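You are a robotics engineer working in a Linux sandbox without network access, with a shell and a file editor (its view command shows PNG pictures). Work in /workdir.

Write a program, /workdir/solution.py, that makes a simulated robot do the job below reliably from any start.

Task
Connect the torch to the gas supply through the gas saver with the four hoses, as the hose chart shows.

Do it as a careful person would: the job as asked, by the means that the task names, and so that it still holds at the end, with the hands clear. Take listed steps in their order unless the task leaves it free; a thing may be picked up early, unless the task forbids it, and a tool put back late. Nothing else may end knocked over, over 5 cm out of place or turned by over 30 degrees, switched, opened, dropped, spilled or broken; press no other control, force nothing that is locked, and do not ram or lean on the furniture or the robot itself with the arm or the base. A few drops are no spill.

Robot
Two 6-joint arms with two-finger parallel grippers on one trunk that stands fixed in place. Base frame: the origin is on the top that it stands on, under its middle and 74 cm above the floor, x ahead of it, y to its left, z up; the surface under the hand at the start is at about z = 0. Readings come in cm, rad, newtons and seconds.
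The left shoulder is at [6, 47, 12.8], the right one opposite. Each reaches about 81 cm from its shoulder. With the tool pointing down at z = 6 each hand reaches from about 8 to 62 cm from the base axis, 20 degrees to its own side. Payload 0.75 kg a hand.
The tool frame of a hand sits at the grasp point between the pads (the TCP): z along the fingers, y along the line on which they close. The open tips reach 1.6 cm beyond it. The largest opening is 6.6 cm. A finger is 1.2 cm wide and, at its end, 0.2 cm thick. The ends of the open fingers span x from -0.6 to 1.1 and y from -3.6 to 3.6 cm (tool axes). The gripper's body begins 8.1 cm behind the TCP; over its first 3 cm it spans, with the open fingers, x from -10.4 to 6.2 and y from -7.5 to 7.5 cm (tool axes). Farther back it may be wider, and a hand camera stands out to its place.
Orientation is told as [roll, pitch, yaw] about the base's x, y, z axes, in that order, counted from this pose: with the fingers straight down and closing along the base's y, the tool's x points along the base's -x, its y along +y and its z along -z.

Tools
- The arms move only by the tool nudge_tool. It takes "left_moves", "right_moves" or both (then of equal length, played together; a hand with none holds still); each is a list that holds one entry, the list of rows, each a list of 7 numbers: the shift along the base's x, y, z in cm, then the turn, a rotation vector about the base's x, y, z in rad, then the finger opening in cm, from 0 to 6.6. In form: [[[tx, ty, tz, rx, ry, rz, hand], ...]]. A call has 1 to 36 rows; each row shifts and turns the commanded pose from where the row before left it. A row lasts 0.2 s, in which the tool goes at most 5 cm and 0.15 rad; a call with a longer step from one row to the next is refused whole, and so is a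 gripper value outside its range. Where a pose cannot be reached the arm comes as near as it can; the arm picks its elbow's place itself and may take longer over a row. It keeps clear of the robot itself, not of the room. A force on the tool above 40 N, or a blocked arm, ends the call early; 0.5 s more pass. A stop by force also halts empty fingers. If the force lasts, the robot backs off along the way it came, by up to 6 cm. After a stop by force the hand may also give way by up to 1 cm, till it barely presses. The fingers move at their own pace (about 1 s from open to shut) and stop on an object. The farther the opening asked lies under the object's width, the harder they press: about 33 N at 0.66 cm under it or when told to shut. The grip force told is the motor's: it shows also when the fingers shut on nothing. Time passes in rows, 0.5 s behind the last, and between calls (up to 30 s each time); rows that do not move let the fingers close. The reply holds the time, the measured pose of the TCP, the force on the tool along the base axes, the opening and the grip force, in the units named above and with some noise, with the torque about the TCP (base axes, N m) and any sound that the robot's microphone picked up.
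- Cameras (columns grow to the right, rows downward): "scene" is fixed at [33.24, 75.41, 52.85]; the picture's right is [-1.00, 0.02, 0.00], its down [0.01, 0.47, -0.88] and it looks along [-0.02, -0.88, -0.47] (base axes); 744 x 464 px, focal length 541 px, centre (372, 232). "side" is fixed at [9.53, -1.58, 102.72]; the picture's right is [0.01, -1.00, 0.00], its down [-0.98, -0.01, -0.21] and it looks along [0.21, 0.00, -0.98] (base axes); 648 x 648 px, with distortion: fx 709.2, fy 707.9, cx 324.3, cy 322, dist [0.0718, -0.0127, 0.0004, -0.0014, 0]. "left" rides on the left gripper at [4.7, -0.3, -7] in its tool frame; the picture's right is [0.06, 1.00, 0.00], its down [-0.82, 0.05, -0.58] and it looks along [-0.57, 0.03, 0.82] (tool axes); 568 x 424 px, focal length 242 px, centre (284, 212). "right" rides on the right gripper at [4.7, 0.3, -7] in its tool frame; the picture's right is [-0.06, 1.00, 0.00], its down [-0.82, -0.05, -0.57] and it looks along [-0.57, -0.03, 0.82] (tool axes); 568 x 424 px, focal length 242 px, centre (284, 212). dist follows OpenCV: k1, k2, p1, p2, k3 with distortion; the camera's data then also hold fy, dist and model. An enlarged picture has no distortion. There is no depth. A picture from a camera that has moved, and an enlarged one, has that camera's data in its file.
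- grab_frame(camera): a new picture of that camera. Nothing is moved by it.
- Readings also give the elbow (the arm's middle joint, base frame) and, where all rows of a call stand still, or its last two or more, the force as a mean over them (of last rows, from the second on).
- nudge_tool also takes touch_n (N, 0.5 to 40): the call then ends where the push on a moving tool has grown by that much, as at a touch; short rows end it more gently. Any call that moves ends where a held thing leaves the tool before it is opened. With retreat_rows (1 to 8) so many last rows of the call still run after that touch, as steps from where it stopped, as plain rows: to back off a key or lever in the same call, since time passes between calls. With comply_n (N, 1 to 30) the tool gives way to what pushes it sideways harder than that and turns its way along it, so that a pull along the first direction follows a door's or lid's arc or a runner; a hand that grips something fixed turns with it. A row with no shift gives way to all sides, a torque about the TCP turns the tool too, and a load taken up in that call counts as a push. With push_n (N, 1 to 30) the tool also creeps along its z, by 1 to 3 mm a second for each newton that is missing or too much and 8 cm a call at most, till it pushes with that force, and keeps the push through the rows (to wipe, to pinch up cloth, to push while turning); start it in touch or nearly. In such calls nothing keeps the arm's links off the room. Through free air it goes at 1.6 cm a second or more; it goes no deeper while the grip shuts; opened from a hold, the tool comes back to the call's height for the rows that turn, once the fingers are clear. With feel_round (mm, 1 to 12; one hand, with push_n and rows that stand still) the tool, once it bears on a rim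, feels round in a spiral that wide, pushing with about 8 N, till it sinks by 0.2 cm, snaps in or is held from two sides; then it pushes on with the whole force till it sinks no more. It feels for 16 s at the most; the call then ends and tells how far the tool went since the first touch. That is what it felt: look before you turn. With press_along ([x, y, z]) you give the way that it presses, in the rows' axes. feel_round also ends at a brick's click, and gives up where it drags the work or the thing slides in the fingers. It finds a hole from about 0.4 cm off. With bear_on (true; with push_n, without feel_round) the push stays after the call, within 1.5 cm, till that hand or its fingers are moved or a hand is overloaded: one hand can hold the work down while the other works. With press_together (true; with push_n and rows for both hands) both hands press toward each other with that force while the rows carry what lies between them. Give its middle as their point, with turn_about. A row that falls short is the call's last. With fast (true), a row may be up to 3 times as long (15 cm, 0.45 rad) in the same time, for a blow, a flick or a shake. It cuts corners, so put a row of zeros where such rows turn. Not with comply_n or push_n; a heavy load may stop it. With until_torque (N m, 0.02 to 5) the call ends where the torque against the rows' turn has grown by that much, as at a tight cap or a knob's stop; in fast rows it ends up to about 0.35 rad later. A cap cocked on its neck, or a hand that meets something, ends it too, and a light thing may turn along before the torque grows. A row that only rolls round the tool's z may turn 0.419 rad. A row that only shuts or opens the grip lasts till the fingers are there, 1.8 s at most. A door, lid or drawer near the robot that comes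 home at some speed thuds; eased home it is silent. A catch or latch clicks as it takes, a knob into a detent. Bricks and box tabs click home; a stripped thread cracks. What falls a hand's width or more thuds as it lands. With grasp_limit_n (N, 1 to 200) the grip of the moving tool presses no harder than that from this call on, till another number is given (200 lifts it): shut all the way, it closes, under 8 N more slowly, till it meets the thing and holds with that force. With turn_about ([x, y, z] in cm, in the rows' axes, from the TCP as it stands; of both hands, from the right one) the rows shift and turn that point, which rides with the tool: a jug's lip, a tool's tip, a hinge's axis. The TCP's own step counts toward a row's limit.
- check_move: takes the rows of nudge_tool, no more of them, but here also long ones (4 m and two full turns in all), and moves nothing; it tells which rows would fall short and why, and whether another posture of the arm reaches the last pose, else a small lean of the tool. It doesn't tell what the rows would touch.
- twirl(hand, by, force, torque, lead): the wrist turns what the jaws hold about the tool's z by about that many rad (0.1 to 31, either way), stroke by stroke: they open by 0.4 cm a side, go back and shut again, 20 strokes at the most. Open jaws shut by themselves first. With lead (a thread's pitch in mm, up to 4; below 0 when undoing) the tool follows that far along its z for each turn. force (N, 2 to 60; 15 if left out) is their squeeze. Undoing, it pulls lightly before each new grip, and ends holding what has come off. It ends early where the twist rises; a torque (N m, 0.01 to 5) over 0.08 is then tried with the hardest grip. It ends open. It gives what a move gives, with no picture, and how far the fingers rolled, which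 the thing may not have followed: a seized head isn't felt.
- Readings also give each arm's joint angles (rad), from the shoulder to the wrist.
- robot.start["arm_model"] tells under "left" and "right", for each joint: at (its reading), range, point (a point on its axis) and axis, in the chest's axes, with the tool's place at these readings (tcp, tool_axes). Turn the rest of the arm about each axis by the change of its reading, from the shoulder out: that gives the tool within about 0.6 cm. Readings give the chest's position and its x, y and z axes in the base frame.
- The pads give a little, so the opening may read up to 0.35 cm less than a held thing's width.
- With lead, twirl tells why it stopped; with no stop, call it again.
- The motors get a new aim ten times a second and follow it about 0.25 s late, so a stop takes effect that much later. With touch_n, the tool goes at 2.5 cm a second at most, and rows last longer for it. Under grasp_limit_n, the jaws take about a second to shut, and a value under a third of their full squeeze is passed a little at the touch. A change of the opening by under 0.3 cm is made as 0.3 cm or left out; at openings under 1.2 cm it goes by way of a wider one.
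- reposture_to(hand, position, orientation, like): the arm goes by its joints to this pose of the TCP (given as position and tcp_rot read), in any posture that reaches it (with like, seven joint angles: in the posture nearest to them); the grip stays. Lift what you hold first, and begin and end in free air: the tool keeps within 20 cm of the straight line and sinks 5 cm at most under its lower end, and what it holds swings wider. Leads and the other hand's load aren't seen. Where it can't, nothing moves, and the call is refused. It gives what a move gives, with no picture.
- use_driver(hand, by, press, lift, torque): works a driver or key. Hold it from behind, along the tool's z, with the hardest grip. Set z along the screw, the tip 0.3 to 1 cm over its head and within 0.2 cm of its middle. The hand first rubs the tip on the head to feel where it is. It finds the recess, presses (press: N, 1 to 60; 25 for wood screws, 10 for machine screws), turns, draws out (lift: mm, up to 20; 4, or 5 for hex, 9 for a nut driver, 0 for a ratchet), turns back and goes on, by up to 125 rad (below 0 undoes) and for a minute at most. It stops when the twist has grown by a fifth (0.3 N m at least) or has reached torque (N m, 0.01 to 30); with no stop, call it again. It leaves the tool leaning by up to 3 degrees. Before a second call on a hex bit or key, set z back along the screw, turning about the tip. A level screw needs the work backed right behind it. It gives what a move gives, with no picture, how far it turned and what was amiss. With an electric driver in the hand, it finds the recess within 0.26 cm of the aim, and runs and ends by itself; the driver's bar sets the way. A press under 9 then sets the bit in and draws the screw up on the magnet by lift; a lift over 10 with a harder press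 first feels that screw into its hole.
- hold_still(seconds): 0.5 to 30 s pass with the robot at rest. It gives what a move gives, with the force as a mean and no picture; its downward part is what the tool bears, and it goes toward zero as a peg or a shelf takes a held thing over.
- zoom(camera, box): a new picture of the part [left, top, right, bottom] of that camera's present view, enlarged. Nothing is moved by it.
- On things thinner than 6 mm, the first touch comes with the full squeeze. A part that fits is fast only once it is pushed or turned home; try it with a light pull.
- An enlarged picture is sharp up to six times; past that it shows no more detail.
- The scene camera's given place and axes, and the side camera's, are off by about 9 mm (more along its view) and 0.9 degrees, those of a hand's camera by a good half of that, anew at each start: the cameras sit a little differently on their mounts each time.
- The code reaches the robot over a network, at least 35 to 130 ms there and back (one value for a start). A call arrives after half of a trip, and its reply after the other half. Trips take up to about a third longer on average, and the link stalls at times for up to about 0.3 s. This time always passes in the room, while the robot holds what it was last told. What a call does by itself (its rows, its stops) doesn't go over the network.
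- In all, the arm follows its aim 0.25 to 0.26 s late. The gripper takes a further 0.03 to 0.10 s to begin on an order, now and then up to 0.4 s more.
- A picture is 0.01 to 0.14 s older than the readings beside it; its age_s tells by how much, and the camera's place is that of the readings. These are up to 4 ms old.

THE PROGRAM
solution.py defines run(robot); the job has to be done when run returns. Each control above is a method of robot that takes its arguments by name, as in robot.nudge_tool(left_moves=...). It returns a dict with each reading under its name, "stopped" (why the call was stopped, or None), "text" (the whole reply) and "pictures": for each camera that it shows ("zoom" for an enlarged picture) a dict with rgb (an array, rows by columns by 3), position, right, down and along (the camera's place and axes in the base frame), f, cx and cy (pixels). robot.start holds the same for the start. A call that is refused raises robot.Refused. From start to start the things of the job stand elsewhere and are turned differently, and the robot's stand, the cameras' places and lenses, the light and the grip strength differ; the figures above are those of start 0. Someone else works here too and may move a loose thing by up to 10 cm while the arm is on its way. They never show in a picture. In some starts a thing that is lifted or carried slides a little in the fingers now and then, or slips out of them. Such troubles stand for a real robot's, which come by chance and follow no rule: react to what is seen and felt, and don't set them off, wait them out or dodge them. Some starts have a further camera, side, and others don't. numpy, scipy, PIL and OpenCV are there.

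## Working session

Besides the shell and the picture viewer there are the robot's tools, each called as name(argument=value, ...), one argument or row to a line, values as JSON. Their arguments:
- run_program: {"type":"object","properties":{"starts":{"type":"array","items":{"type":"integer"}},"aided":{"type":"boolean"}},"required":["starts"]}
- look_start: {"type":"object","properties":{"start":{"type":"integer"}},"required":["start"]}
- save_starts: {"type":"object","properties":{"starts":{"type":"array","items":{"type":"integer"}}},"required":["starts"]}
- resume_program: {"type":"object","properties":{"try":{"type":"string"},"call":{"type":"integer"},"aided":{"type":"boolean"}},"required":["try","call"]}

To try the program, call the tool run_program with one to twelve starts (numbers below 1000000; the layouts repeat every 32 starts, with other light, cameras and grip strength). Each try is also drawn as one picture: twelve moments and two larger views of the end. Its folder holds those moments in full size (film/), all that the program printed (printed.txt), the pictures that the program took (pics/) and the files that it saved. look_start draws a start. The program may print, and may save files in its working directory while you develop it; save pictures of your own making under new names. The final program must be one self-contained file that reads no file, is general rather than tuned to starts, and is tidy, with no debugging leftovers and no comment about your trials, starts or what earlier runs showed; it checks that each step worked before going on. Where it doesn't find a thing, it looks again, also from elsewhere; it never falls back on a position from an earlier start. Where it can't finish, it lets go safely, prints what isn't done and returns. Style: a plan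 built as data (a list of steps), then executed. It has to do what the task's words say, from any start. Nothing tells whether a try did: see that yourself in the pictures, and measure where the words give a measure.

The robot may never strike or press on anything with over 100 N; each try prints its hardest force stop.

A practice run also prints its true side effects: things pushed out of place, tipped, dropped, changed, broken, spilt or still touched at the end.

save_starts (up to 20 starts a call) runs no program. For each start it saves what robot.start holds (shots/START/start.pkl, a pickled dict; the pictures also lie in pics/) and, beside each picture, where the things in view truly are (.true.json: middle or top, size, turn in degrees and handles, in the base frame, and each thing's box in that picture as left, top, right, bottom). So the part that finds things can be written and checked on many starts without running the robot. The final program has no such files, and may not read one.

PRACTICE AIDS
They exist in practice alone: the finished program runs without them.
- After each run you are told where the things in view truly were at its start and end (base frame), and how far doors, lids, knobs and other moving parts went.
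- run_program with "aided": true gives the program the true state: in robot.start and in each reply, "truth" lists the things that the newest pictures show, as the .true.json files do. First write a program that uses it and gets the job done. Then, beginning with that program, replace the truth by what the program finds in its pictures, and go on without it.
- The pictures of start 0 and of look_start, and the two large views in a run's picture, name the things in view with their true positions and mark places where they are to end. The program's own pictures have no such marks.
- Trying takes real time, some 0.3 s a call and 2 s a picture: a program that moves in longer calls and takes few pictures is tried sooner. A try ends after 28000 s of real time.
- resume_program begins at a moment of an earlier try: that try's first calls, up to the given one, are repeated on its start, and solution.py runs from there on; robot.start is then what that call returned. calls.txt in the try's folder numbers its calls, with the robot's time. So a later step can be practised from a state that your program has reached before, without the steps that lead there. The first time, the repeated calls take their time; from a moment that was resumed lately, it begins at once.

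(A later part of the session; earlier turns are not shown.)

```bash
cd /workdir; cat prog/4_bench.py prog/5_work.py prog/6_plan.py prog/9_debug.py build.sh
```

```text
# ---------------------------------------------------------------- what is on the bench

@dataclass(eq=False)
class Socket:
    port: str
    colour: str
    poses: dict = field(default_factory=dict)
    state: str = 'empty'
    setbacks: int = 0

    def __str__(self):
        return f'the {self.colour} socket of the {self.port}'

    def pose(self, hand=None):
        """Its pose as that hand measured it, else as the other did."""
        return self.poses.get(hand, next(iter(self.poses.values())))

    def plug_at(self, depth, hand=None):
        return self.pose(hand) @ Pose((depth - TIP_END) * X)

    def stance(self, hand):
        """The roll about the socket's axis that suits a hand best, and the room that it then has."""
        pushing = self.plug_at(HOME_DEPTH + 1.5, hand)
        rolls = -hand.side * np.arange(0, 0.51, 0.1)
        rooms = [min(hand.room(pinching(pushing, TILT, roll)), 4.0) for roll in rolls]
        return rolls[np.argmax(rooms)], max(rooms)


@dataclass(eq=False)
class End:
    """One end of a hose: its plug, the socket that holds it, if any, and the hose's path from there."""
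    colour: str
    pose: Pose
    socket: Socket = None
    path: np.ndarray = None
    other: 'End' = None

    def outline(self):
        """Points along the plug and the hose, each with its radius."""
        plug = self.pose.out(grid([-2, -1, 0, 1, 2, 3], 0, 0))
        return np.r_[np.c_[plug, [FERRULE_R, HEX_R, HEX_R, HEX_R, HEX_R, HOSE_R]], np.c_[self.path, 0 * self.path[:, 0] + HOSE_R]]


def pinching(thing, tilt, roll=0.0):
    """The hand's pose when it holds a thing between its pads."""
    R = tool(thing.heading, tilt, roll)
    return Pose(thing.p - R @ PINCH, R)


def side_gap(spot, outline):
    """How far to either side of a spot the table is free for the fingers."""
    x, y, _ = spot.local(outline[:, :3]).T
    return np.min(np.hypot(1.5 * np.maximum(np.abs(x + 0.2) - 0.9, 0), y) - outline[:, 3], initial=9.0)


class Bench:
    def __init__(self, hands):
        self.hands, self.ends = hands, []
        self.sockets = {(port, colour): Socket(port, colour) for port in PORTS for colour in COLOURS}

    def partner(self, socket):
        link = next(link for link in CHART if socket.port in link)
        return self.sockets[link[1 - link.index(socket.port)], socket.colour]

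    def face_line(self, points):
        """How far ahead the row of sockets stands at the points' y."""
        row = np.array(sorted((socket.pose().p for socket in self.sockets.values() if socket.poses), key=lambda p: p[1]))
        return np.interp(points[..., 1], row[:, 1], row[:, 0])

    def in_the_way(self, pose):
        """Whether the fingers would meet the row of sockets, or the front of the hand the supply."""
        tips, front = pose.out(grid(-0.4, [-2, 2], 1.0)), pose.out(grid(-10.8, [-3, 0, 3], -9.8))
        supply = np.mean([self.sockets['supply', colour].pose().p for colour in COLOURS], 0)
        at_supply = (np.abs(front[:, 1] - supply[1]) < 8.5) & (front[:, 0] > supply[0] + 1.0) & (front[:, 2] < SUPPLY_HEIGHT + 0.5)
        return (tips[:, 0] > self.face_line(tips) - 0.6).any() or at_supply.any()

    def find_sockets(self, hand):
        """Picks out the row from afar, measures each socket from close by, and learns from both how askew the hand is."""
        row, far_view, far_reading = self.row_from_afar(hand)
        seen = []
        for socket, pose in row:
            if hand.room(pinching(pose.shifted(-5 * X), TILT, -0.4 * hand.side)) > 0:
                near = self.measure_socket(hand, socket.colour, pose)
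                seen.append((socket, pose, hand.reading, hand.pose.inverse() @ near))
        if len(seen) < 2:
            raise Setback(f'the {hand.name} hand reaches too few sockets')

        def misses(askew):
            eye = far_reading @ Pose(R=turn(askew)) @ hand.lens
            return np.ravel([unit(eye.local(reading.out(turn(askew) @ near.p))) - unit(far_view.eye.local(far.p))
                             for _, far, reading, near in seen] + [0.1 * askew])

        hand.askew = Pose(R=turn(least_squares(misses, np.zeros(3)).x))
        for socket, _, reading, near in seen:
            pose = reading @ hand.askew @ near
            socket.poses[hand] = Pose(pose.p, swing(X, pose.axis))
            note(hand.name, socket, show(socket.poses[hand]))
        note('askew', np.degrees(turn_of(hand.askew.R)))
        hand.park()

    def row_from_afar(self, hand):
        """The sockets that a hand sees, named by counting pairs from its own end of the row."""
        for tilt, out, height in ((0.46, 14, 52), (0.6, 16, 40), (0.55, 24, 44)):
            hand.travel(hand.lookout(tilt, out, height), hand.OPEN)
            view = hand.look()
            hits = [(colour, pose) for colour in COLOURS
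                    for _, pose in search_sockets(view, colour, np.array([48, 0, SOCKET_HEIGHT]), (22, 60))]
            hits = [(colour, pose) for colour, pose in hits
                    if not any(2 < (pose.p - other.p)[0] < 14 and abs((pose.p - other.p)[1]) < 7 for _, other in hits)]
            hits.sort(key=lambda hit: -hand.side * hit[1].p[1])
            pairs = list(zip(hits[0:6:2], hits[1:6:2]))
            spans = np.abs(np.diff([pose.p[1] for _, pose in hits[:6]]))
            if len(pairs) == 3 and all(a[0] != b[0] for a, b in pairs) and spans[0::2].max() < 8 < spans[1::2].min():
                return [(self.sockets[port, colour], pose) for port, pair in zip(PORTS[::hand.side], pairs)
                        for colour, pose in pair], view, hand.reading
        raise Setback(f'the {hand.name} camera does not show the row of sockets')

    @staticmethod
    def measure_socket(hand, colour, pose):
        for back, up, reach in ((13, 8, 5.0), (6.5, 2.5, 2.5)):
            rolled = [pinching(pose.shifted([-back, 0, up]), TILT + 0.1, -roll * hand.side) for roll in np.arange(0, 0.51, 0.1)]
            hand.go(max(rolled, key=lambda goal: min(hand.room(goal), 2)))
            view = hand.look(pose.p, 2 * reach + 5)
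            hits = search_sockets(view, colour, pose.p, (reach + 1, reach))
            if not hits:
                raise Setback(f'a {colour} socket is not where it was seen')
            pose = max(hits, key=lambda hit: hit[0] - 0.04 * norm(hit[1].p - pose.p))[1]
        view, model = hand.look(pose.p, 5), partial(socket_edges, colour=colour)
        pose, met = fit(view, slide(view, pose, model, 0.4, 1.2), model, (10, 8, 5, 3, 3), (0, 0, 0, 100, 5, 5))
        note('   socket fit', met)
        if met < 0.55:
            raise Setback(f'a {colour} socket could not be measured')
        return pose

    def survey(self, elsewhere):
        """Finds the plugs with both cameras and pairs them by following the hoses."""
        ways = []
        for hand in self.hands:
            views = []
            for tilt in (0.0, 0.22, 0.44):
                hand.travel(hand.lookout(tilt + 0.05 * (elsewhere % 3), *((14, 52), (22, 50), (14, 44))[elsewhere % 3]), hand.OPEN)
                views.append(hand.look())
            hand.park()
            for colour in COLOURS:
                ends = self.plugs_in(views, hand, colour)
                targets = [Pose(views[1].at_height(end.pose.out(FERRULE_END * X), PLUG_HEIGHT), end.pose.R) @ Pose(-FERRULE_END * X)
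                           for end in ends]
                for k, end in enumerate(ends):
                    for j, (cost, path) in follow_hose(views, colour, targets[k], targets).items():
                        aside = -hand.side * path[:, 1].mean()
                        if j != k and not (end.socket and not ends[j].socket):
                            ways.append((cost + 0.05 * aside, end, ends[j], path))
        self.ends = []
        for cost, a, b, path in sorted(ways, key=lambda way: way[0]):
            if not any(end.colour == a.colour and min(norm(end.pose.p - a.pose.p), norm(end.pose.p - b.pose.p)) < 2.5 for end in self.ends):
                a.path, a.other, b.path, b.other = path, b, path[::-1], a
                self.ends += [a, b]
                note('   hose', a.colour, round(cost, 1), *[e.socket.port if e.socket else np.r_[e.pose.p[:2], np.degrees(e.pose.heading)].round() for e in (a, b)])

    def plugs_in(self, views, hand, colour):
        ends = [End(colour, socket.plug_at(HOME_DEPTH, hand), socket) for socket in self.sockets.values()
                if socket.colour == colour and socket.state != 'empty']
        hits = [(score, pose, view) for view in views for score, pose in search(
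            view, plug_likeness, colour, np.array([36, 0, PLUG_HEIGHT]), (28, 58), np.arange(24) * np.pi / 12, 0.33, 0.5 * Z)]
        for _, pose, view in sorted(hits, key=lambda hit: -hit[0]):
            if pose.p[0] < self.face_line(pose.p) + 8 and all(norm(pose.p - view.at_height(end.pose.p, PLUG_HEIGHT)) > 2.2 for end in ends):
                ends.append(End(colour, pose))
        return ends

    def end_for(self, socket):
        """The loose end that belongs in a socket, or None."""
        partner = self.partner(socket)
        loose = [end for end in self.ends if end.colour == socket.colour and not end.socket]
        if partner.state != 'empty':
            return next((end for end in loose if end.other.socket is partner), None)
        free = [end for end in loose if not end.other.socket and end.pose.p[1] > end.other.pose.p[1]]
        links = [link for link in CHART if all(self.sockets[port, socket.colour].state == 'empty' for port in link)]
        if len(free) != len(links):
            return None
        free.sort(key=lambda end: -end.pose.p[1] - end.other.pose.p[1])
        end = free[next(k for k, link in enumerate(links) if socket.port in link)]
        return end if socket.pose().p[1] > partner.pose().p[1] else end.other

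    def crowding(self, end, spot, needed):
        """By how much other hoses, lying or standing out of their sockets, are too near to a spot on this one."""
        others = [other for other in self.ends if other not in (end, end.other)]
        lying = np.concatenate([np.zeros((0, 4))] + [other.outline() for other in others if not other.socket or other.other.socket])
        raised = np.concatenate([np.zeros((0, 4))] + [np.c_[socket.pose().out(grid(-np.arange(10), 0, 0)), np.linspace(1.4, 0, 10)]
                                                     for socket in self.sockets.values() if socket.state != 'empty'])
        return max(0, needed - side_gap(spot, lying), needed + 1.3 - side_gap(spot, raised))

    def hold_for(self, plug, socket):
        """The hand and the tilt that serve to take a plug and to put it into a socket, or None."""
        choices = [(min(hand.room(pinching(plug, tilt)), socket.stance(hand)[1], 3) - 9 * abs(tilt - TILT) - 3 * abs(socket.stance(hand)[0]), hand, tilt)
                   for hand in socket.poses for tilt in TILT + np.array([0, -0.07, 0.07, -0.12, 0.12])
                   if abs(plug.heading) < 1.4 and socket.stance(hand)[1] > 0 and not self.in_the_way(pinching(plug, tilt))
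                   and hand.room(pinching(plug, tilt)) > 0]
        return max(choices, key=lambda choice: choice[0])[1:] if choices else None

    def burden(self, socket):
        """How ill it suits to serve this socket next: its plug is hemmed in, or its hose would come to lie over other plugs."""
        if socket.state != 'empty':
            return socket.setbacks - 5
        end = self.end_for(socket)
        if end is None:
            return socket.setbacks + 20

        def before(plug, a_socket):
            x, y, _ = a_socket.pose().local(plug.pose.p)
            return np.clip(2.5 - abs(y) / 2, 0, 1) * np.clip((x + 17) / 6, 0, 1)

        covers = sum(before(plug, socket) for plug in self.ends if not plug.socket and plug is not end)
        uncovers = sum(before(end, other) for other in self.sockets.values() if other.state == 'empty' and other is not socket)
        hemmed = min(self.crowding(end, end.pose, 1.9), 1)
        return socket.setbacks + 3 * covers - uncovers + 2 * hemmed + (self.hold_for(end.pose, socket) is None) / 2


# ---------------------------------------------------------------- handling the hoses

def crowded(view, plug):
    """Whether the close picture shows a hose or a plug where a finger has to go down."""
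    zones = [plug.level().out(grid(np.linspace(-0.8, 0.6, 8), side * np.array([1.3, 1.45, 1.6]), -0.3)) for side in (-1, 1)]
    return max(sum(view.paint(name, zone) for name in (*COLOURS, 'brass')).mean() for zone in zones) > 0.3


def take_plug(bench, hand, end, tilt, anyhow):
    """Takes a plug by its hexagon and lifts it clear. Gives its pose in the hand, or None where it is hemmed in."""
    plug, colour = end.pose, end.colour
    hand.travel(pinching(plug, tilt).shifted(10 * Z), 4.5)
    view = hand.look(plug.p, 14)
    plug, met = fit_plug(view, search_near(view, plug_likeness, colour, plug, 3.0, 0.25), colour, 0.5)
    note('   hover', show(plug), met, 'moved', plug.p - end.pose.p)
    shift = (plug.p - end.pose.p) * [1, 1, 0]
    end.pose, end.path = plug.level(), end.path + shift
    if met < 0.4 or crowded(view, plug) and not anyhow:
        return None
    for height, grip in ((3.0, 3.6), (1.3, 2.9)):
        hand.go(hand.with_lag(pinching(plug, tilt).shifted(height * Z)), grip=grip, pace=1.5)
        plug, met = fit_plug(hand.look(plug.p, 8), plug, colour, 0.8)
        note('   down', show(plug), met, hand.pose.local(plug.p))
        if met < 0.4:
            raise Setback(f'the {colour} plug is no longer where it lay')
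    hand.go(hand.with_lag(pinching(plug, tilt)), pace=0.7)
    for _ in range(2):
        if norm(hand.pose.local(plug.p) - PINCH) > 0.15:
            hand.go(hand.with_lag(pinching(plug, tilt)))
    note('   at', hand.pose.local(plug.p), hand.force)
    hand.set_grip(0)
    if not 1.35 < hand.opening < 2.15:
        raise Setback(f'the fingers did not close on the {colour} plug alone')
    held = hand.pose.inverse() @ plug
    tip = plug.out(TIP_END * X)
    clear = hand.aimed.shifted(1.2 * Z - max(0, tip[0] + 2.5 - bench.face_line(tip)) * X)
    hand.go(hand.aimed.shifted(1.2 * Z), clear, clear.shifted(5.5 * Z), pace=1.5)
    return Pose(held.p * [1, 0, 1], held.R)


def pull_clear(bench, end, socket):
    """Takes a hose behind its plug and draws the plug to where a hand can get at it."""
    spots = []
    for k in range(2, min(24, len(end.path) - 2)):
        way = end.path[k - 2] - end.path[k + 2]
        spot = Pose(end.path[k] * [1, 1, 0] + 0.75 * Z, turn(Z * np.arctan2(way[1], way[0])))
        for hand, tilt in itertools.product(bench.hands, (0.3, 0.45, 0.15, 0.0, -0.2, -0.35)):
            grasp = pinching(spot, tilt)
            if abs(spot.heading) < 1.6 and hand.room(grasp) > 0.5 and not bench.in_the_way(grasp):
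                cost = 3 * bench.crowding(end, spot, 1.8) + 0.1 * abs(k - 2 - 3 * (socket.setbacks % 3)) + abs(tilt - TILT)
                spots.append((cost - 0.1 * min(hand.room(grasp), 5), k, spot, hand, tilt))
    if not spots:
        raise Setback(f'no hand gets at the {end.colour} hose')
    _, k, spot, hand, tilt = min(spots, key=lambda choice: choice[0])
    R = turn(-Z * np.clip(end.pose.heading, -1, 1) * (k < 7))

    def drawback(shift):
        plug, grasp = (pose.turned(R, spot.p).shifted(shift) for pose in (end.pose, pinching(spot, tilt)))
        taut = norm(spot.p + shift - end.path[-1]) > 0.55 * (len(end.path) - k)
        backward = -unit(shift) @ spot.axis > 0.7
        barred = hand.room(grasp) < 0.5 or bench.in_the_way(grasp.shifted(2 * X)) or not backward and (k >= 7 or bench.in_the_way(pinching(end.pose.shifted(3 * X), TILT)))
        unserved = bench.hold_for(plug.shifted(1.5 * X), socket) is None or bench.hold_for(plug.shifted(-X), socket) is None
        return 20 * barred + 10 * taut + 4 * unserved + bench.crowding(end, plug, 3.5) + 0.08 * norm(shift)

    shift = min((length * turn(Z * angle) @ X for length in (4.5, 7, 10) for angle in np.arange(12) * np.pi / 6), key=drawback)
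    note('   tug', hand.name, k, show(spot), tilt, shift, drawback(shift))
    for height, reach in ((10, 2.0), (3, 0.8)):
        hand.travel(pinching(spot, tilt).shifted(height * Z), 4.5) if height > 5 else hand.go(hand.with_lag(pinching(spot, tilt).shifted(height * Z)), grip=2.6)
        found = search_near(hand.look(spot.p, 10), hose_likeness, end.colour, spot.shifted(-0.3 * Z), reach, 0.4)
        spot = found.shifted(0.3 * Z + (spot.p - found.p) @ found.axis * found.axis)
    hand.move(hand.with_lag(pinching(spot, tilt).shifted(-0.5 * Z)), pace=0.5, touch_n=6)
    hand.set_grip(0)
    note('   hose grip', hand.opening, hand.pose.p)
    if not 0.3 < hand.opening < 1.4:
        raise Setback(f'the fingers did not close on the {end.colour} hose alone')
    start = hand.pose
    goal = start.turned(R, spot.p).shifted(shift)
    hand.move(start.shifted(1.6 * Z), goal.shifted(1.6 * Z), goal.shifted(0.3 * Z), pace=1.0)
    hand.set_grip(2.6)


class Insertion:
    """A plug in a hand on its way into a socket."""

    def __init__(self, hand, held, socket):
        self.hand, self.held, self.colour = hand, held, socket.colour
        self.socket, self.roll = socket.pose(hand), socket.stance(hand)[0]
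        self.baseline, self.clicked = np.zeros(3), False

    @property
    def plug(self):
        return self.hand.pose @ self.held

    @property
    def tip(self):
        """The plug's tip in the socket's frame: depth, then the two ways across."""
        return self.socket.local(self.plug.out(TIP_END * X))

    @property
    def slant(self):
        return norm(np.cross(self.plug.axis, self.socket.axis))

    def lined_up(self, depth, R):
        """The hand's pose nearest to the axes R in which the plug is in line with the socket."""
        R = swing(R @ self.held.axis, self.socket.axis) @ R
        return Pose(self.socket.out(depth * X) - R @ self.held.out(TIP_END * X), R)

    def see_plug(self, view):
        if self.hand.opening < 1.3:
            raise Setback(f'the {self.colour} plug slipped out of the fingers')
        plug, met = fit(view, self.plug, partial(plug_edges, colour=self.colour), (6, 4, 3), (1, 1, 1, 10, 10, 10))
        if met < 0.7:
            plug, met = max((plug, met), fit_plug(view, self.plug, self.colour, 1.0), key=lambda result: result[1])
        self.met = met  #dbg
        if met < 0.45:
            raise Setback(f'the {self.colour} plug does not sit in the fingers as it should')
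        self.held = self.hand.pose.inverse() @ plug

    def see(self, reach=0.0, free_axis=False):
        """Measures the plug in the fingers and the socket in one picture."""
        view = self.hand.look((self.plug.p + self.socket.p) / 2, 5 + 0.6 * norm(self.plug.p - self.socket.p))
        self.see_plug(view)
        frame = self.socket.inverse()

        def model(eye):
            return open_to_view(socket_edges(eye, self.colour), eye, frame @ self.plug, frame @ self.hand.pose, self.hand.opening)

        seed = slide(view, self.socket, model, reach, reach / 2) if reach else self.socket
        frame = seed.inverse()
        firm = 20 if free_axis else 2000
        socket, met = fit(view, seed, model, (8, 5, 3, 3), (3, 3, 3, 2000, firm, firm))
        if met > 0.5:
            self.socket = socket
        note('   see', 'tip', self.tip, 'ang', np.degrees(self.socket.R.T @ self.plug.axis)[1:].round(1), 'met', round(self.met, 2), round(met, 2), 'S', show(self.socket), 'held', self.held.p, 'o', self.hand.opening, 'F', self.hand.force)
        return met > 0.5

    def bring(self):
        """Carries the plug to a short way before the socket and measures the socket's axis from there."""
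        hand = self.hand
        self.see_plug(hand.look(self.plug.p, 6))
        stance = tool(self.socket.heading, TILT, self.roll)
        goal = self.lined_up(-3.0, stance)
        hand.go(goal.shifted(3 * Z), goal, pace=2.0)
        for reach in (1.2, 0.4):
            seen = self.see(reach, free_axis=reach < 1)
            hand.run_up(hand.with_lag(self.lined_up(-2.2, stance)), self.socket.axis)
        if not self.see(0.3, free_axis=True) and not seen:
            raise Setback(f'the {self.colour} socket is hidden')

    def line_up(self):
        hand = self.hand
        for _ in range(6):
            for _ in range(3):
                goal = self.lined_up(-0.35, hand.pose.R)
                hand.run_up(hand.with_lag(goal), self.socket.axis)
                note('      up', self.tip)
                if norm(self.tip[1:]) < 0.03:
                    break
            if self.see() and norm(self.tip[1:]) < 0.04 and self.slant < 0.012 and self.tip[0] > -0.6:
                break
        self.baseline = hand.force

    def feel_in(self, width):
        self.hand.play([np.zeros(6)] * 3, push_n=FEEL_N, feel_round=width, press_along=self.socket.axis.tolist())
        self.clicked = self.hand.clicked
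        self.see()
        return self.tip[0] > 0.4 and norm(self.tip[1:]) < 0.3

    def press(self, push):
        """Sets the push along the socket's axis, with no force across it, and keeps the plug straight."""
        hand, tip = self.hand, self.plug.out(TIP_END * X)
        wanted = self.baseline * (push > 0) - push * self.socket.axis
        step = hand.yield_to(hand.force - wanted, tip)
        aim = hand.aimed.turned(swing(self.plug.axis, self.socket.axis), tip)
        hand.move(Pose(aim.p + step[:3], turn(step[3:]) @ aim.R), pace=0.3, rest=3)
        self.clicked |= hand.clicked
        note('      press', push, 'tip', self.tip, 'ang', np.degrees(self.socket.R.T @ self.plug.axis)[1:].round(1), 'F', hand.force, 'o', hand.opening, self.clicked)

    def push_home(self):
        for push in (2, 6, 10, 14, 18, 22, 25):
            if self.clicked:
                break
            self.press(push)
            if push in (2, 10, 18):
                self.see()
        self.press(0)
        self.see()

    def insert(self):
        for width in (1.5, 2.0, 2.5, 2.5):
            self.line_up()
            if self.feel_in(width):
                return self.push_home()
            self.hand.go(self.hand.pose.shifted(-3 * self.socket.axis), pace=0.7)
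            self.bring()
        raise Setback(f'the {self.colour} plug did not find the bore')


FEEL_N = 5


# ---------------------------------------------------------------- the plan

class Job:
    def __init__(self, robot):
        self.hands = [Hand(robot, name) for name in ('left', 'right')]
        self.bench = Bench(self.hands)

    def plug_in(self, socket):
        bench = self.bench
        if socket.state == 'empty':
            end = bench.end_for(socket)
            if end is None:
                raise Setback(f'the {socket.colour} hose is not seen')
            hand, tilt = bench.hold_for(end.pose, socket) or (None, None)
            note('>>>', socket, hand and hand.name, tilt, hand and socket.stance(hand))
            held = hand and take_plug(bench, hand, end, tilt, socket.setbacks % 3 == 2)
            if held is None:
                if hand:
                    hand.park()
                pull_clear(bench, end, socket)
                raise Setback(f'the {socket.colour} plug had to be drawn clear first')
            work = Insertion(hand, held, socket)
            work.bring()
            work.insert()
            socket.poses[hand] = work.socket
            socket.state = 'home'
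            note('RESULT', socket, work.clicked, work.tip)
            hand.set_grip(3.6)
            hand.park()

    def let_go(self):
        """Lays down what a hand still holds and takes the hands out of the way."""
        for hand in self.hands:
            if hand.grip == 0 and hand.opening > 0.3 and hand.pose.p[2] > 3:
                low = pinching(Pose((hand.pose.p - 5 * X) * [1, 1, 0] + 1.2 * Z), TILT)
                hand.move(hand.pose.shifted(-5 * X), pace=1.0)
                hand.move(low, pace=0.5, touch_n=8)
            if hand.grip == 0:
                hand.set_grip(3.2)
            hand.park()


def run(robot):
    job = Job(robot)
    for hand in job.hands:
        hand.learn_camera()
        hand.park()
    for hand in job.hands:
        job.bench.find_sockets(hand)
    todo = list(job.bench.sockets.values())
    for _ in range(LIMIT):
        job.bench.survey(0)
        socket = min(todo, key=job.bench.burden)
        try:
            job.plug_in(socket)
            todo.remove(socket)
        except Setback as why:
            print('SETBACK', why)
            socket.setbacks += 1
            job.let_go()
        if not todo:
            break


LIMIT = 12


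import pickle, time
LOG = []
np.set_printoptions(precision=2, suppress=True, linewidth=250)


def show(P):
    return f"{np.round(P.p, 2)} {np.round(np.degrees(turn_of(P.R)), 1)}"


NOTES = open('notes.txt', 'w', buffering=1)
CALLS = [0]


def note(*a):
    print(f'[{CALLS[0]}]', *[round(float(x), 2) if isinstance(x, (float, np.floating)) else x for x in a], file=NOTES)


def trace_call(hand, rows, options, reply):
    extra = [l[:170] for l in reply['text'].split('\n') if 'out of reach' in l or not l.startswith(('left', 'right', 'chest', 'time'))]
    if extra:
        note('      *', reply['time_s'], extra)
    LOG.append((CALLS[0], hand.name, hand.aim.p, hand.aim.R, {k: v for k, v in reply.items() if k not in ('pictures', 'truth', 'text')}))


class Counting:
    def __init__(self, robot):
        self.robot, self.start, self.Refused = robot, robot.start, robot.Refused

    def __getattr__(self, name):
        def call(**kw):
            CALLS[0] += 1
            return getattr(self.robot, name)(**kw)
        return call


real_run = run


def run(robot):
    t = time.time()
    try:
        real_run(Counting(robot))
    finally:
        note('real time', time.time() - t, 'cpu', time.process_time())
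        pickle.dump(LOG, open('log.pkl', 'wb'))
#!/bin/bash
cd /workdir
if [ "$1" = final ]; then cat prog/[0-8]*.py | grep -v '#dbg$' | grep -v '^ *note(' > solution.py; else cat prog/[0-9]*.py > solution.py; fi
python -m py_compile solution.py && wc -l solution.py; date
```

```bash
cd /workdir; grep -E "RESULT|>>>|hose (red|blue)|snap|pop|real time|tug" runs/017_start0/notes.txt | cut -c1-170 | tail -70; ls runs/017_start0 runs/017_start0/film; cat runs/017_start0/printed.txt
```

```text
[96]    hose blue 1.2 [ 39. -32.  30.] [30. -9. 30.]
[96]    hose blue 1.4 [33.  2. 15.] [26. 28. 15.]
[96]    hose red 1.9 [39. 27.  0.] [40. 13.  0.]
[96]    hose red 2.5 [27. -3. 15.] [ 27. -17.  15.]
[96] >>> the red socket of the supply None None None
[96]    tug left 2 [35.36 27.26  0.75] [0.  0.  2.6] 0.3 [-3.9  -2.25  0.  ] 0.36
[121]    hose blue 0.9 [ 39. -32.  30.] [30. -9. 30.]
[121]    hose red 1.6 [40. 13. 15.] [35. 25.  5.]
[121]    hose blue 1.7 [33.  2. 15.] [26. 28. 15.]
[121]    hose red 2.6 [27. -3. 15.] [ 27. -17.  15.]
[121] >>> the blue socket of the torch right 0.3 (np.float64(0.0), 4.0)
[153]       * 185.8 ['heard: snap']
[155] RESULT the blue socket of the torch True [1.34 0.   0.01]
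[172]    hose blue 1.2 [30. -9. 15.] torch
[172]    hose blue 1.5 [33.  2. 15.] [26. 28. 15.]
[172]    hose red 1.9 [41. 13. 15.] [35. 25.  4.]
[172]    hose red 2.8 [27. -3. 15.] [ 27. -17.  15.]
[172] >>> the blue socket of the gas saver OUT right 0.3 (np.float64(0.0), 4.0)
[222]       * 295.2 ['heard: snap']
[224] RESULT the blue socket of the gas saver OUT True [ 1.39 -0.    0.02]
[241]    hose red 1.7 [40. 13. 15.] [35. 25.  3.]
[241]    hose blue 1.7 [33.  2. 15.] [26. 28. 15.]
[241]    hose blue 2.1 torch gas saver OUT
[241]    hose red 2.4 [ 27. -17.  15.] [27. -3. 15.]
[241] >>> the blue socket of the supply left 0.3 (np.float64(-0.0), 4.0)
[282]       * 389.6 ['heard: snap']
[284] RESULT the blue socket of the supply True [ 1.39 -0.    0.01]
[301]    hose red 1.9 [36. 25.  0.] [40. 13. 15.]
[301]    hose blue 2.3 torch gas saver OUT
[301]    hose blue 2.7 [33.  3. -7.] supply
[301]    hose red 2.7 [27. -3. 15.] [ 27. -17.  15.]
[301] >>> the red socket of the gas saver IN left 0.3 (np.float64(-0.0), 4.0)
[338]       * 475.9 ['heard: snap']
[340] RESULT the red socket of the gas saver IN True [ 1.39 -0.01  0.02]
[357]    hose blue 2.5 torch gas saver OUT
[357]    hose red 2.6 [ 27. -17.  15.] [27. -3. 15.]
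[357]    hose red 2.6 [36. 25. 15.] gas saver IN
[357]    hose blue 2.7 [ 33.   3. -13.] supply
[357] >>> the blue socket of the gas saver IN left 0.3 (np.float64(-0.0), 4.0)
[406]       * 589.1 ['heard: snap']
[409] RESULT the blue socket of the gas saver IN True [ 1.4  -0.01  0.01]
[426]    hose blue 2.1 torch gas saver OUT
[426]    hose red 2.4 [ 27. -17.  15.] [27. -3. 15.]
[426]    hose red 2.8 [36. 25. 15.] gas saver IN
[426]    hose blue 3.6 gas saver IN supply
[426] >>> the red socket of the gas saver OUT right 0.18 (np.float64(0.0), 4.0)
[475]       * 700.4 ['heard: snap']
[477] RESULT the red socket of the gas saver OUT True [1.32 0.01 0.05]
[494]    hose red 2.3 [36. 25. 15.] gas saver IN
[494]    hose blue 3.5 gas saver IN supply
[494]    hose blue 3.7 gas saver OUT torch
[494]    hose red 4.0 [ 31. -25. -15.] gas saver OUT
[494] >>> the red socket of the torch right 0.3 (np.float64(0.0), 4.0)
[546]       * 812.0 ['heard: snap']
[548] RESULT the red socket of the torch True [1.3  0.01 0.05]
[565]    hose red 2.7 [36. 25. 15.] gas saver IN
[565]    hose blue 3.4 gas saver IN supply
[565]    hose blue 3.4 gas saver OUT torch
[565]    hose red 4.9 torch gas saver OUT
[565] >>> the red socket of the supply left 0.3 (np.float64(-0.0), 4.0)
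[614]       * 914.1 ['heard: snap']
[616] RESULT the red socket of the supply True [ 1.41 -0.   -0.01]
[619] real time 828.24 cpu 54.6
runs/017_start0:
calls.txt
film
film.png
log.pkl
notes.txt
pics
printed.txt
solution.py

runs/017_start0/film:
00_0s.png
01_37s.png
02_70s.png
03_97s.png
04_141s.png
05_204s.png
06_295s.png
07_412s.png
08_576s.png
09_676s.png
10_799s.png
11_925s.png
SETBACK the red plug had to be drawn clear first
```

View /workdir/runs/017_start0/film.png

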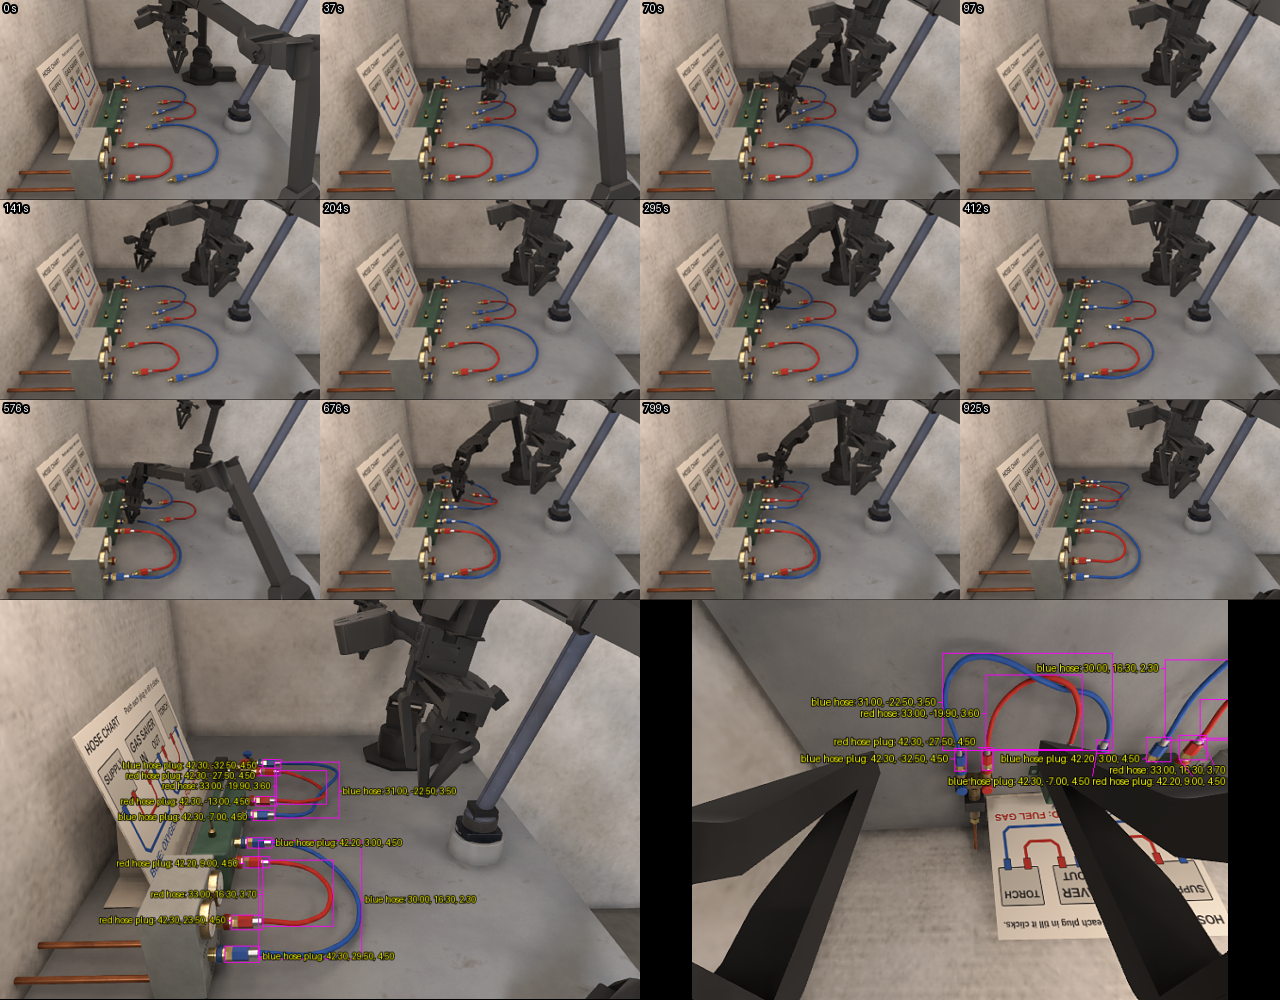

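```bash
cd /workdir; ls runs/017_start0/pics | wc -l; ls runs/017_start0/pics | head -12; head -20 runs/017_start0/calls.txt; awk '{print $2}' runs/017_start0/calls.txt | sort | uniq -c | sort -rn | head; du -sh runs; df -h /workdir | tail -1; sed -n 278,420p runs/017_start0/notes.txt | grep -E "press|see" | cut -c1-150 | tail -45
```

```text
476
000_left.json
000_left.png
000_right.json
000_right.png
000_scene.json
000_scene.png
000_side.json
000_side.png
002_left.json
002_left.png
004_left.json
004_left.png
1 1.8 s nudge_tool
2 1.9 s grab_frame
3 3.7 s nudge_tool
4 3.9 s grab_frame
5 5.6 s nudge_tool
6 5.8 s grab_frame
7 8.5 s nudge_tool
8 10.4 s nudge_tool
9 10.6 s grab_frame
10 12.5 s nudge_tool
11 12.6 s grab_frame
12 14.4 s nudge_tool
13 14.6 s grab_frame
14 17.4 s nudge_tool
15 19.8 s nudge_tool
16 19.9 s grab_frame
17 22.6 s nudge_tool
18 22.7 s zoom
19 24.2 s nudge_tool
20 24.3 s zoom
      1 97.2
      1 94.8
      1 94.7
      1 93.2
      1 93.1
      1 924.6
      1 921.5
      1 920.3
      1 918.1
      1 917.9
484M	runs
/dev/vda        252G  2.0G   80G   3% /
[476]       press 0 tip [ 1.43 -0.07 -0.09] ang [-0.2 -0.9] F [2.13 3.26 4.89] o 1.86 True
[477]    see tip [1.32 0.01 0.05] ang [ 0.6 -0.6] met 0.57 0.85 S [ 43.63 -12.91   4.57] [-0.   1.3  1.8] held [ 0.45 -0.02  1.07] o 1.86 F [2.13 3.26
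[506]    see tip [-3.07  0.39  0.87] ang [0.3 0.4] met 0.54 0.96 S [ 43.52 -27.14   4.49] [-0.   1.4  2.4] held [ 0.28 -0.02  0.91] o 1.82 F [0.8 0.2 
[508]    see tip [-2.5  -0.29 -0.24] ang [-0.9  0.4] met 0.75 0.92 S [ 43.56 -27.14   4.51] [-0.   1.6  2.3] held [ 0.26 -0.02  0.75] o 1.63 F [-3.6 -
[510]    see tip [-2.21  0.1  -0.04] ang [0.1 0. ] met 0.77 0.94 S [ 43.56 -27.16   4.48] [-0.   1.7  2.2] held [ 0.26 -0.02  0.75] o 1.63 F [-3.3 -1.
[514]    see tip [-0.35  0.04 -0.08] ang [ 0.1 -0.1] met 0.83 0.86 S [ 43.56 -27.25   4.55] [-0.   1.7  2.2] held [ 0.25 -0.02  0.75] o 1.63 F [-3.  -
[518]    see tip [-0.34  0.01  0.09] ang [-0.2  0.2] met 0.83 0.88 S [ 43.49 -27.23   4.56] [-0.   1.7  2.2] held [ 0.25 -0.02  0.76] o 1.63 F [-3.  -
[522]    see tip [-0.4   0.06  0.1 ] ang [ 0.2 -0.1] met 0.84 0.85 S [ 43.53 -27.23   4.52] [-0.   1.7  2.2] held [ 0.25 -0.02  0.76] o 1.63 F [-3.1 -
[526]    see tip [-0.42  0.05  0.09] ang [0.2 0. ] met 0.83 0.85 S [ 43.52 -27.23   4.54] [-0.   1.7  2.2] held [ 0.25 -0.02  0.76] o 1.63 F [-2.7 -2.
[530]    see tip [-0.29  0.01 -0.07] ang [-0.  -0.2] met 0.83 0.88 S [ 43.53 -27.22   4.55] [-0.   1.7  2.2] held [ 0.25 -0.02  0.76] o 1.63 F [-2.  -
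[534]    see tip [-0.45  0.11  0.  ] ang [ 0.1 -0.2] met 0.82 0.86 S [ 43.52 -27.24   4.56] [-0.   1.7  2.2] held [ 0.26 -0.02  0.75] o 1.63 F [-3.3 -
[536]    see tip [0.71 0.01 0.03] ang [-0.1 -0.5] met 0.84 0.76 S [ 43.64 -27.3    4.52] [-0.   1.7  2.2] held [ 0.26 -0.02  0.75] o 1.63 F [-7.57 -2.
[537]       press 2 tip [ 0.71 -0.   -0.01] ang [-0.1 -0.4] F [ 0.19  0.15 -1.05] o 1.63 False
[538]    see tip [0.74 0.   0.02] ang [-0.  -0.4] met 0.83 0.78 S [ 43.61 -27.29   4.54] [-0.   1.7  2.2] held [ 0.25 -0.02  0.76] o 1.63 F [ 0.19  0.
[539]       press 6 tip [0.82 0.   0.01] ang [-0.3  0.2] F [-8.03 -2.02 -0.69] o 1.63 False
[540]       press 10 tip [ 0.85 -0.    0.01] ang [0.1 0.2] F [-11.33  -0.84  -3.66] o 1.63 False
[541]    see tip [0.8  0.01 0.05] ang [0.2 0.3] met 0.84 0.73 S [ 43.64 -27.3    4.53] [-0.   1.7  2.2] held [ 0.25 -0.02  0.76] o 1.63 F [-11.33  -0.
[542]       press 14 tip [ 0.84 -0.01  0.  ] ang [0.8 0.3] F [-17.91  -4.48  -4.85] o 1.63 False
[543]       press 18 tip [ 0.88 -0.01 -0.01] ang [0.6 0.1] F [-20.05  -0.91  -1.76] o 1.63 False
[544]    see tip [0.87 0.01 0.06] ang [0.7 0.1] met 0.88 0.79 S [ 43.66 -27.33   4.55] [-0.   1.7  2.2] held [ 0.26 -0.02  0.75] o 1.63 F [-20.05  -0.
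[545]       press 22 tip [0.91 0.03 0.  ] ang [-0.   0.2] F [-20.69  -0.24  -3.02] o 1.63 False
[546]       press 25 tip [1.32 0.01 0.06] ang [-0.   0.5] F [-20.95   0.22  -4.52] o 1.63 True
[547]       press 0 tip [1.31 0.01 0.05] ang [-0.3  0.1] F [-1.53  0.02  4.58] o 1.63 True
[548]    see tip [1.3  0.01 0.05] ang [-0.1 -0.7] met 0.82 0.8 S [ 43.69 -27.32   4.53] [-0.   1.7  2.2] held [ 0.26 -0.02  0.76] o 1.63 F [-1.53  0.0
[577]    see tip [-2.98 -0.06  0.84] ang [0.2 0.5] met 0.76 0.97 S [43.58 24.28  4.38] [ 0.  -0.   1.8] held [0.32 0.   0.98] o 1.86 F [-0.4 -0.9  1.4
[579]    see tip [-2.55  0.21 -0.47] ang [ 0.  -0.5] met 0.7 0.93 S [43.55 24.28  4.37] [-0.   0.1  1.7] held [0.34 0.   0.96] o 1.86 F [-2.4  1.6 -0.
[581]    see tip [-2.1   0.05  0.08] ang [-0.4  0.1] met 0.75 0.97 S [43.57 24.26  4.36] [-0. -0.  2.] held [0.33 0.   0.98] o 1.86 F [-3.6  1.3  0.2]
[585]    see tip [-0.37  0.12 -0.01] ang [0.1 0.1] met 0.73 0.88 S [43.54 24.2   4.35] [-0. -0.  2.] held [0.32 0.   0.98] o 1.86 F [-2.8  1.9 -1.4]
[589]    see tip [-0.25 -0.04 -0.08] ang [-0.1 -0.2] met 0.71 0.91 S [43.54 24.17  4.36] [-0. -0.  2.] held [0.32 0.   0.98] o 1.86 F [-3.8  2.  -0.4]
[593]    see tip [-0.31  0.06  0.01] ang [0.1 0.1] met 0.73 0.89 S [43.52 24.18  4.38] [-0. -0.  2.] held [0.33 0.   0.98] o 1.86 F [-2.7  2.6 -0.1]
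[597]    see tip [-0.38 -0.08  0.03] ang [-0.   0.1] met 0.74 0.91 S [43.53 24.2   4.34] [-0. -0.  2.] held [0.32 0.   0.98] o 1.86 F [-3.4  2.  -1.1]
[601]    see tip [-0.3   0.07  0.06] ang [-0.4 -0.1] met 0.71 0.89 S [43.56 24.18  4.36] [-0. -0.  2.] held [0.33 0.   0.98] o 1.86 F [-3.4  2.9  0. ]
[603]    see tip [-0.34  0.01 -0.  ] ang [ 0.3 -0.2] met 0.7 0.92 S [43.52 24.18  4.35] [-0. -0.  2.] held [0.33 0.   0.98] o 1.86 F [-3.7  3.6 -1.2]
[605]    see tip [ 0.79 -0.01  0.  ] ang [ 0.4 -0.9] met 0.6 0.85 S [43.55 24.12  4.34] [-0.  0.  2.] held [0.33 0.   0.98] o 1.86 F [-7.66  2.93  1.5
[606]       press 2 tip [ 0.8  -0.02  0.02] ang [ 0.3 -0.4] F [0.31 0.31 1.8 ] o 1.86 False
[607]    see tip [ 0.79 -0.01  0.  ] ang [ 0.3 -0.4] met 0.63 0.84 S [43.55 24.13  4.35] [-0.  0.  2.] held [0.33 0.   0.98] o 1.86 F [0.31 0.31 1.8 ]
[608]       press 6 tip [ 0.93 -0.04 -0.03] ang [-0.   0.4] F [-9.75  3.96 -0.49] o 1.86 False
[609]       press 10 tip [ 0.95 -0.06 -0.02] ang [-0.4  0.4] F [-13.89   4.9   -4.41] o 1.86 False
[610]    see tip [ 0.93 -0.01  0.  ] ang [-0.3  0.3] met 0.62 0.78 S [43.58 24.12  4.33] [-0.  0.  2.] held [0.33 0.01 0.98] o 1.86 F [-13.89   4.9   
[611]       press 14 tip [ 0.95 -0.05  0.07] ang [-0.5  0.3] F [-17.24   3.47  -5.16] o 1.86 False
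[612]       press 18 tip [ 0.99 -0.06  0.09] ang [-0.6  0.1] F [-21.71   4.06  -1.93] o 1.86 False
[613]    see tip [ 1.   -0.01 -0.  ] ang [-0.7 -0.8] met 0.62 0.81 S [43.55 24.08  4.36] [-0.  0.  2.] held [0.34 0.   0.98] o 1.86 F [-21.71   4.06  
[614]       press 22 tip [1.43 0.01 0.1 ] ang [0.2 0.5] F [-19.03  -1.32  -4.88] o 1.86 True
[615]       press 0 tip [1.44 0.05 0.03] ang [0.3 0. ] F [ 3.84 -2.49  4.31] o 1.86 True
[616]    see tip [ 1.41 -0.   -0.01] ang [-0.1 -1. ] met 0.54 0.78 S [43.54 24.13  4.34] [-0.  0.  2.] held [0.35 0.   0.99] o 1.86 F [ 3.84 -2.49  4.
```

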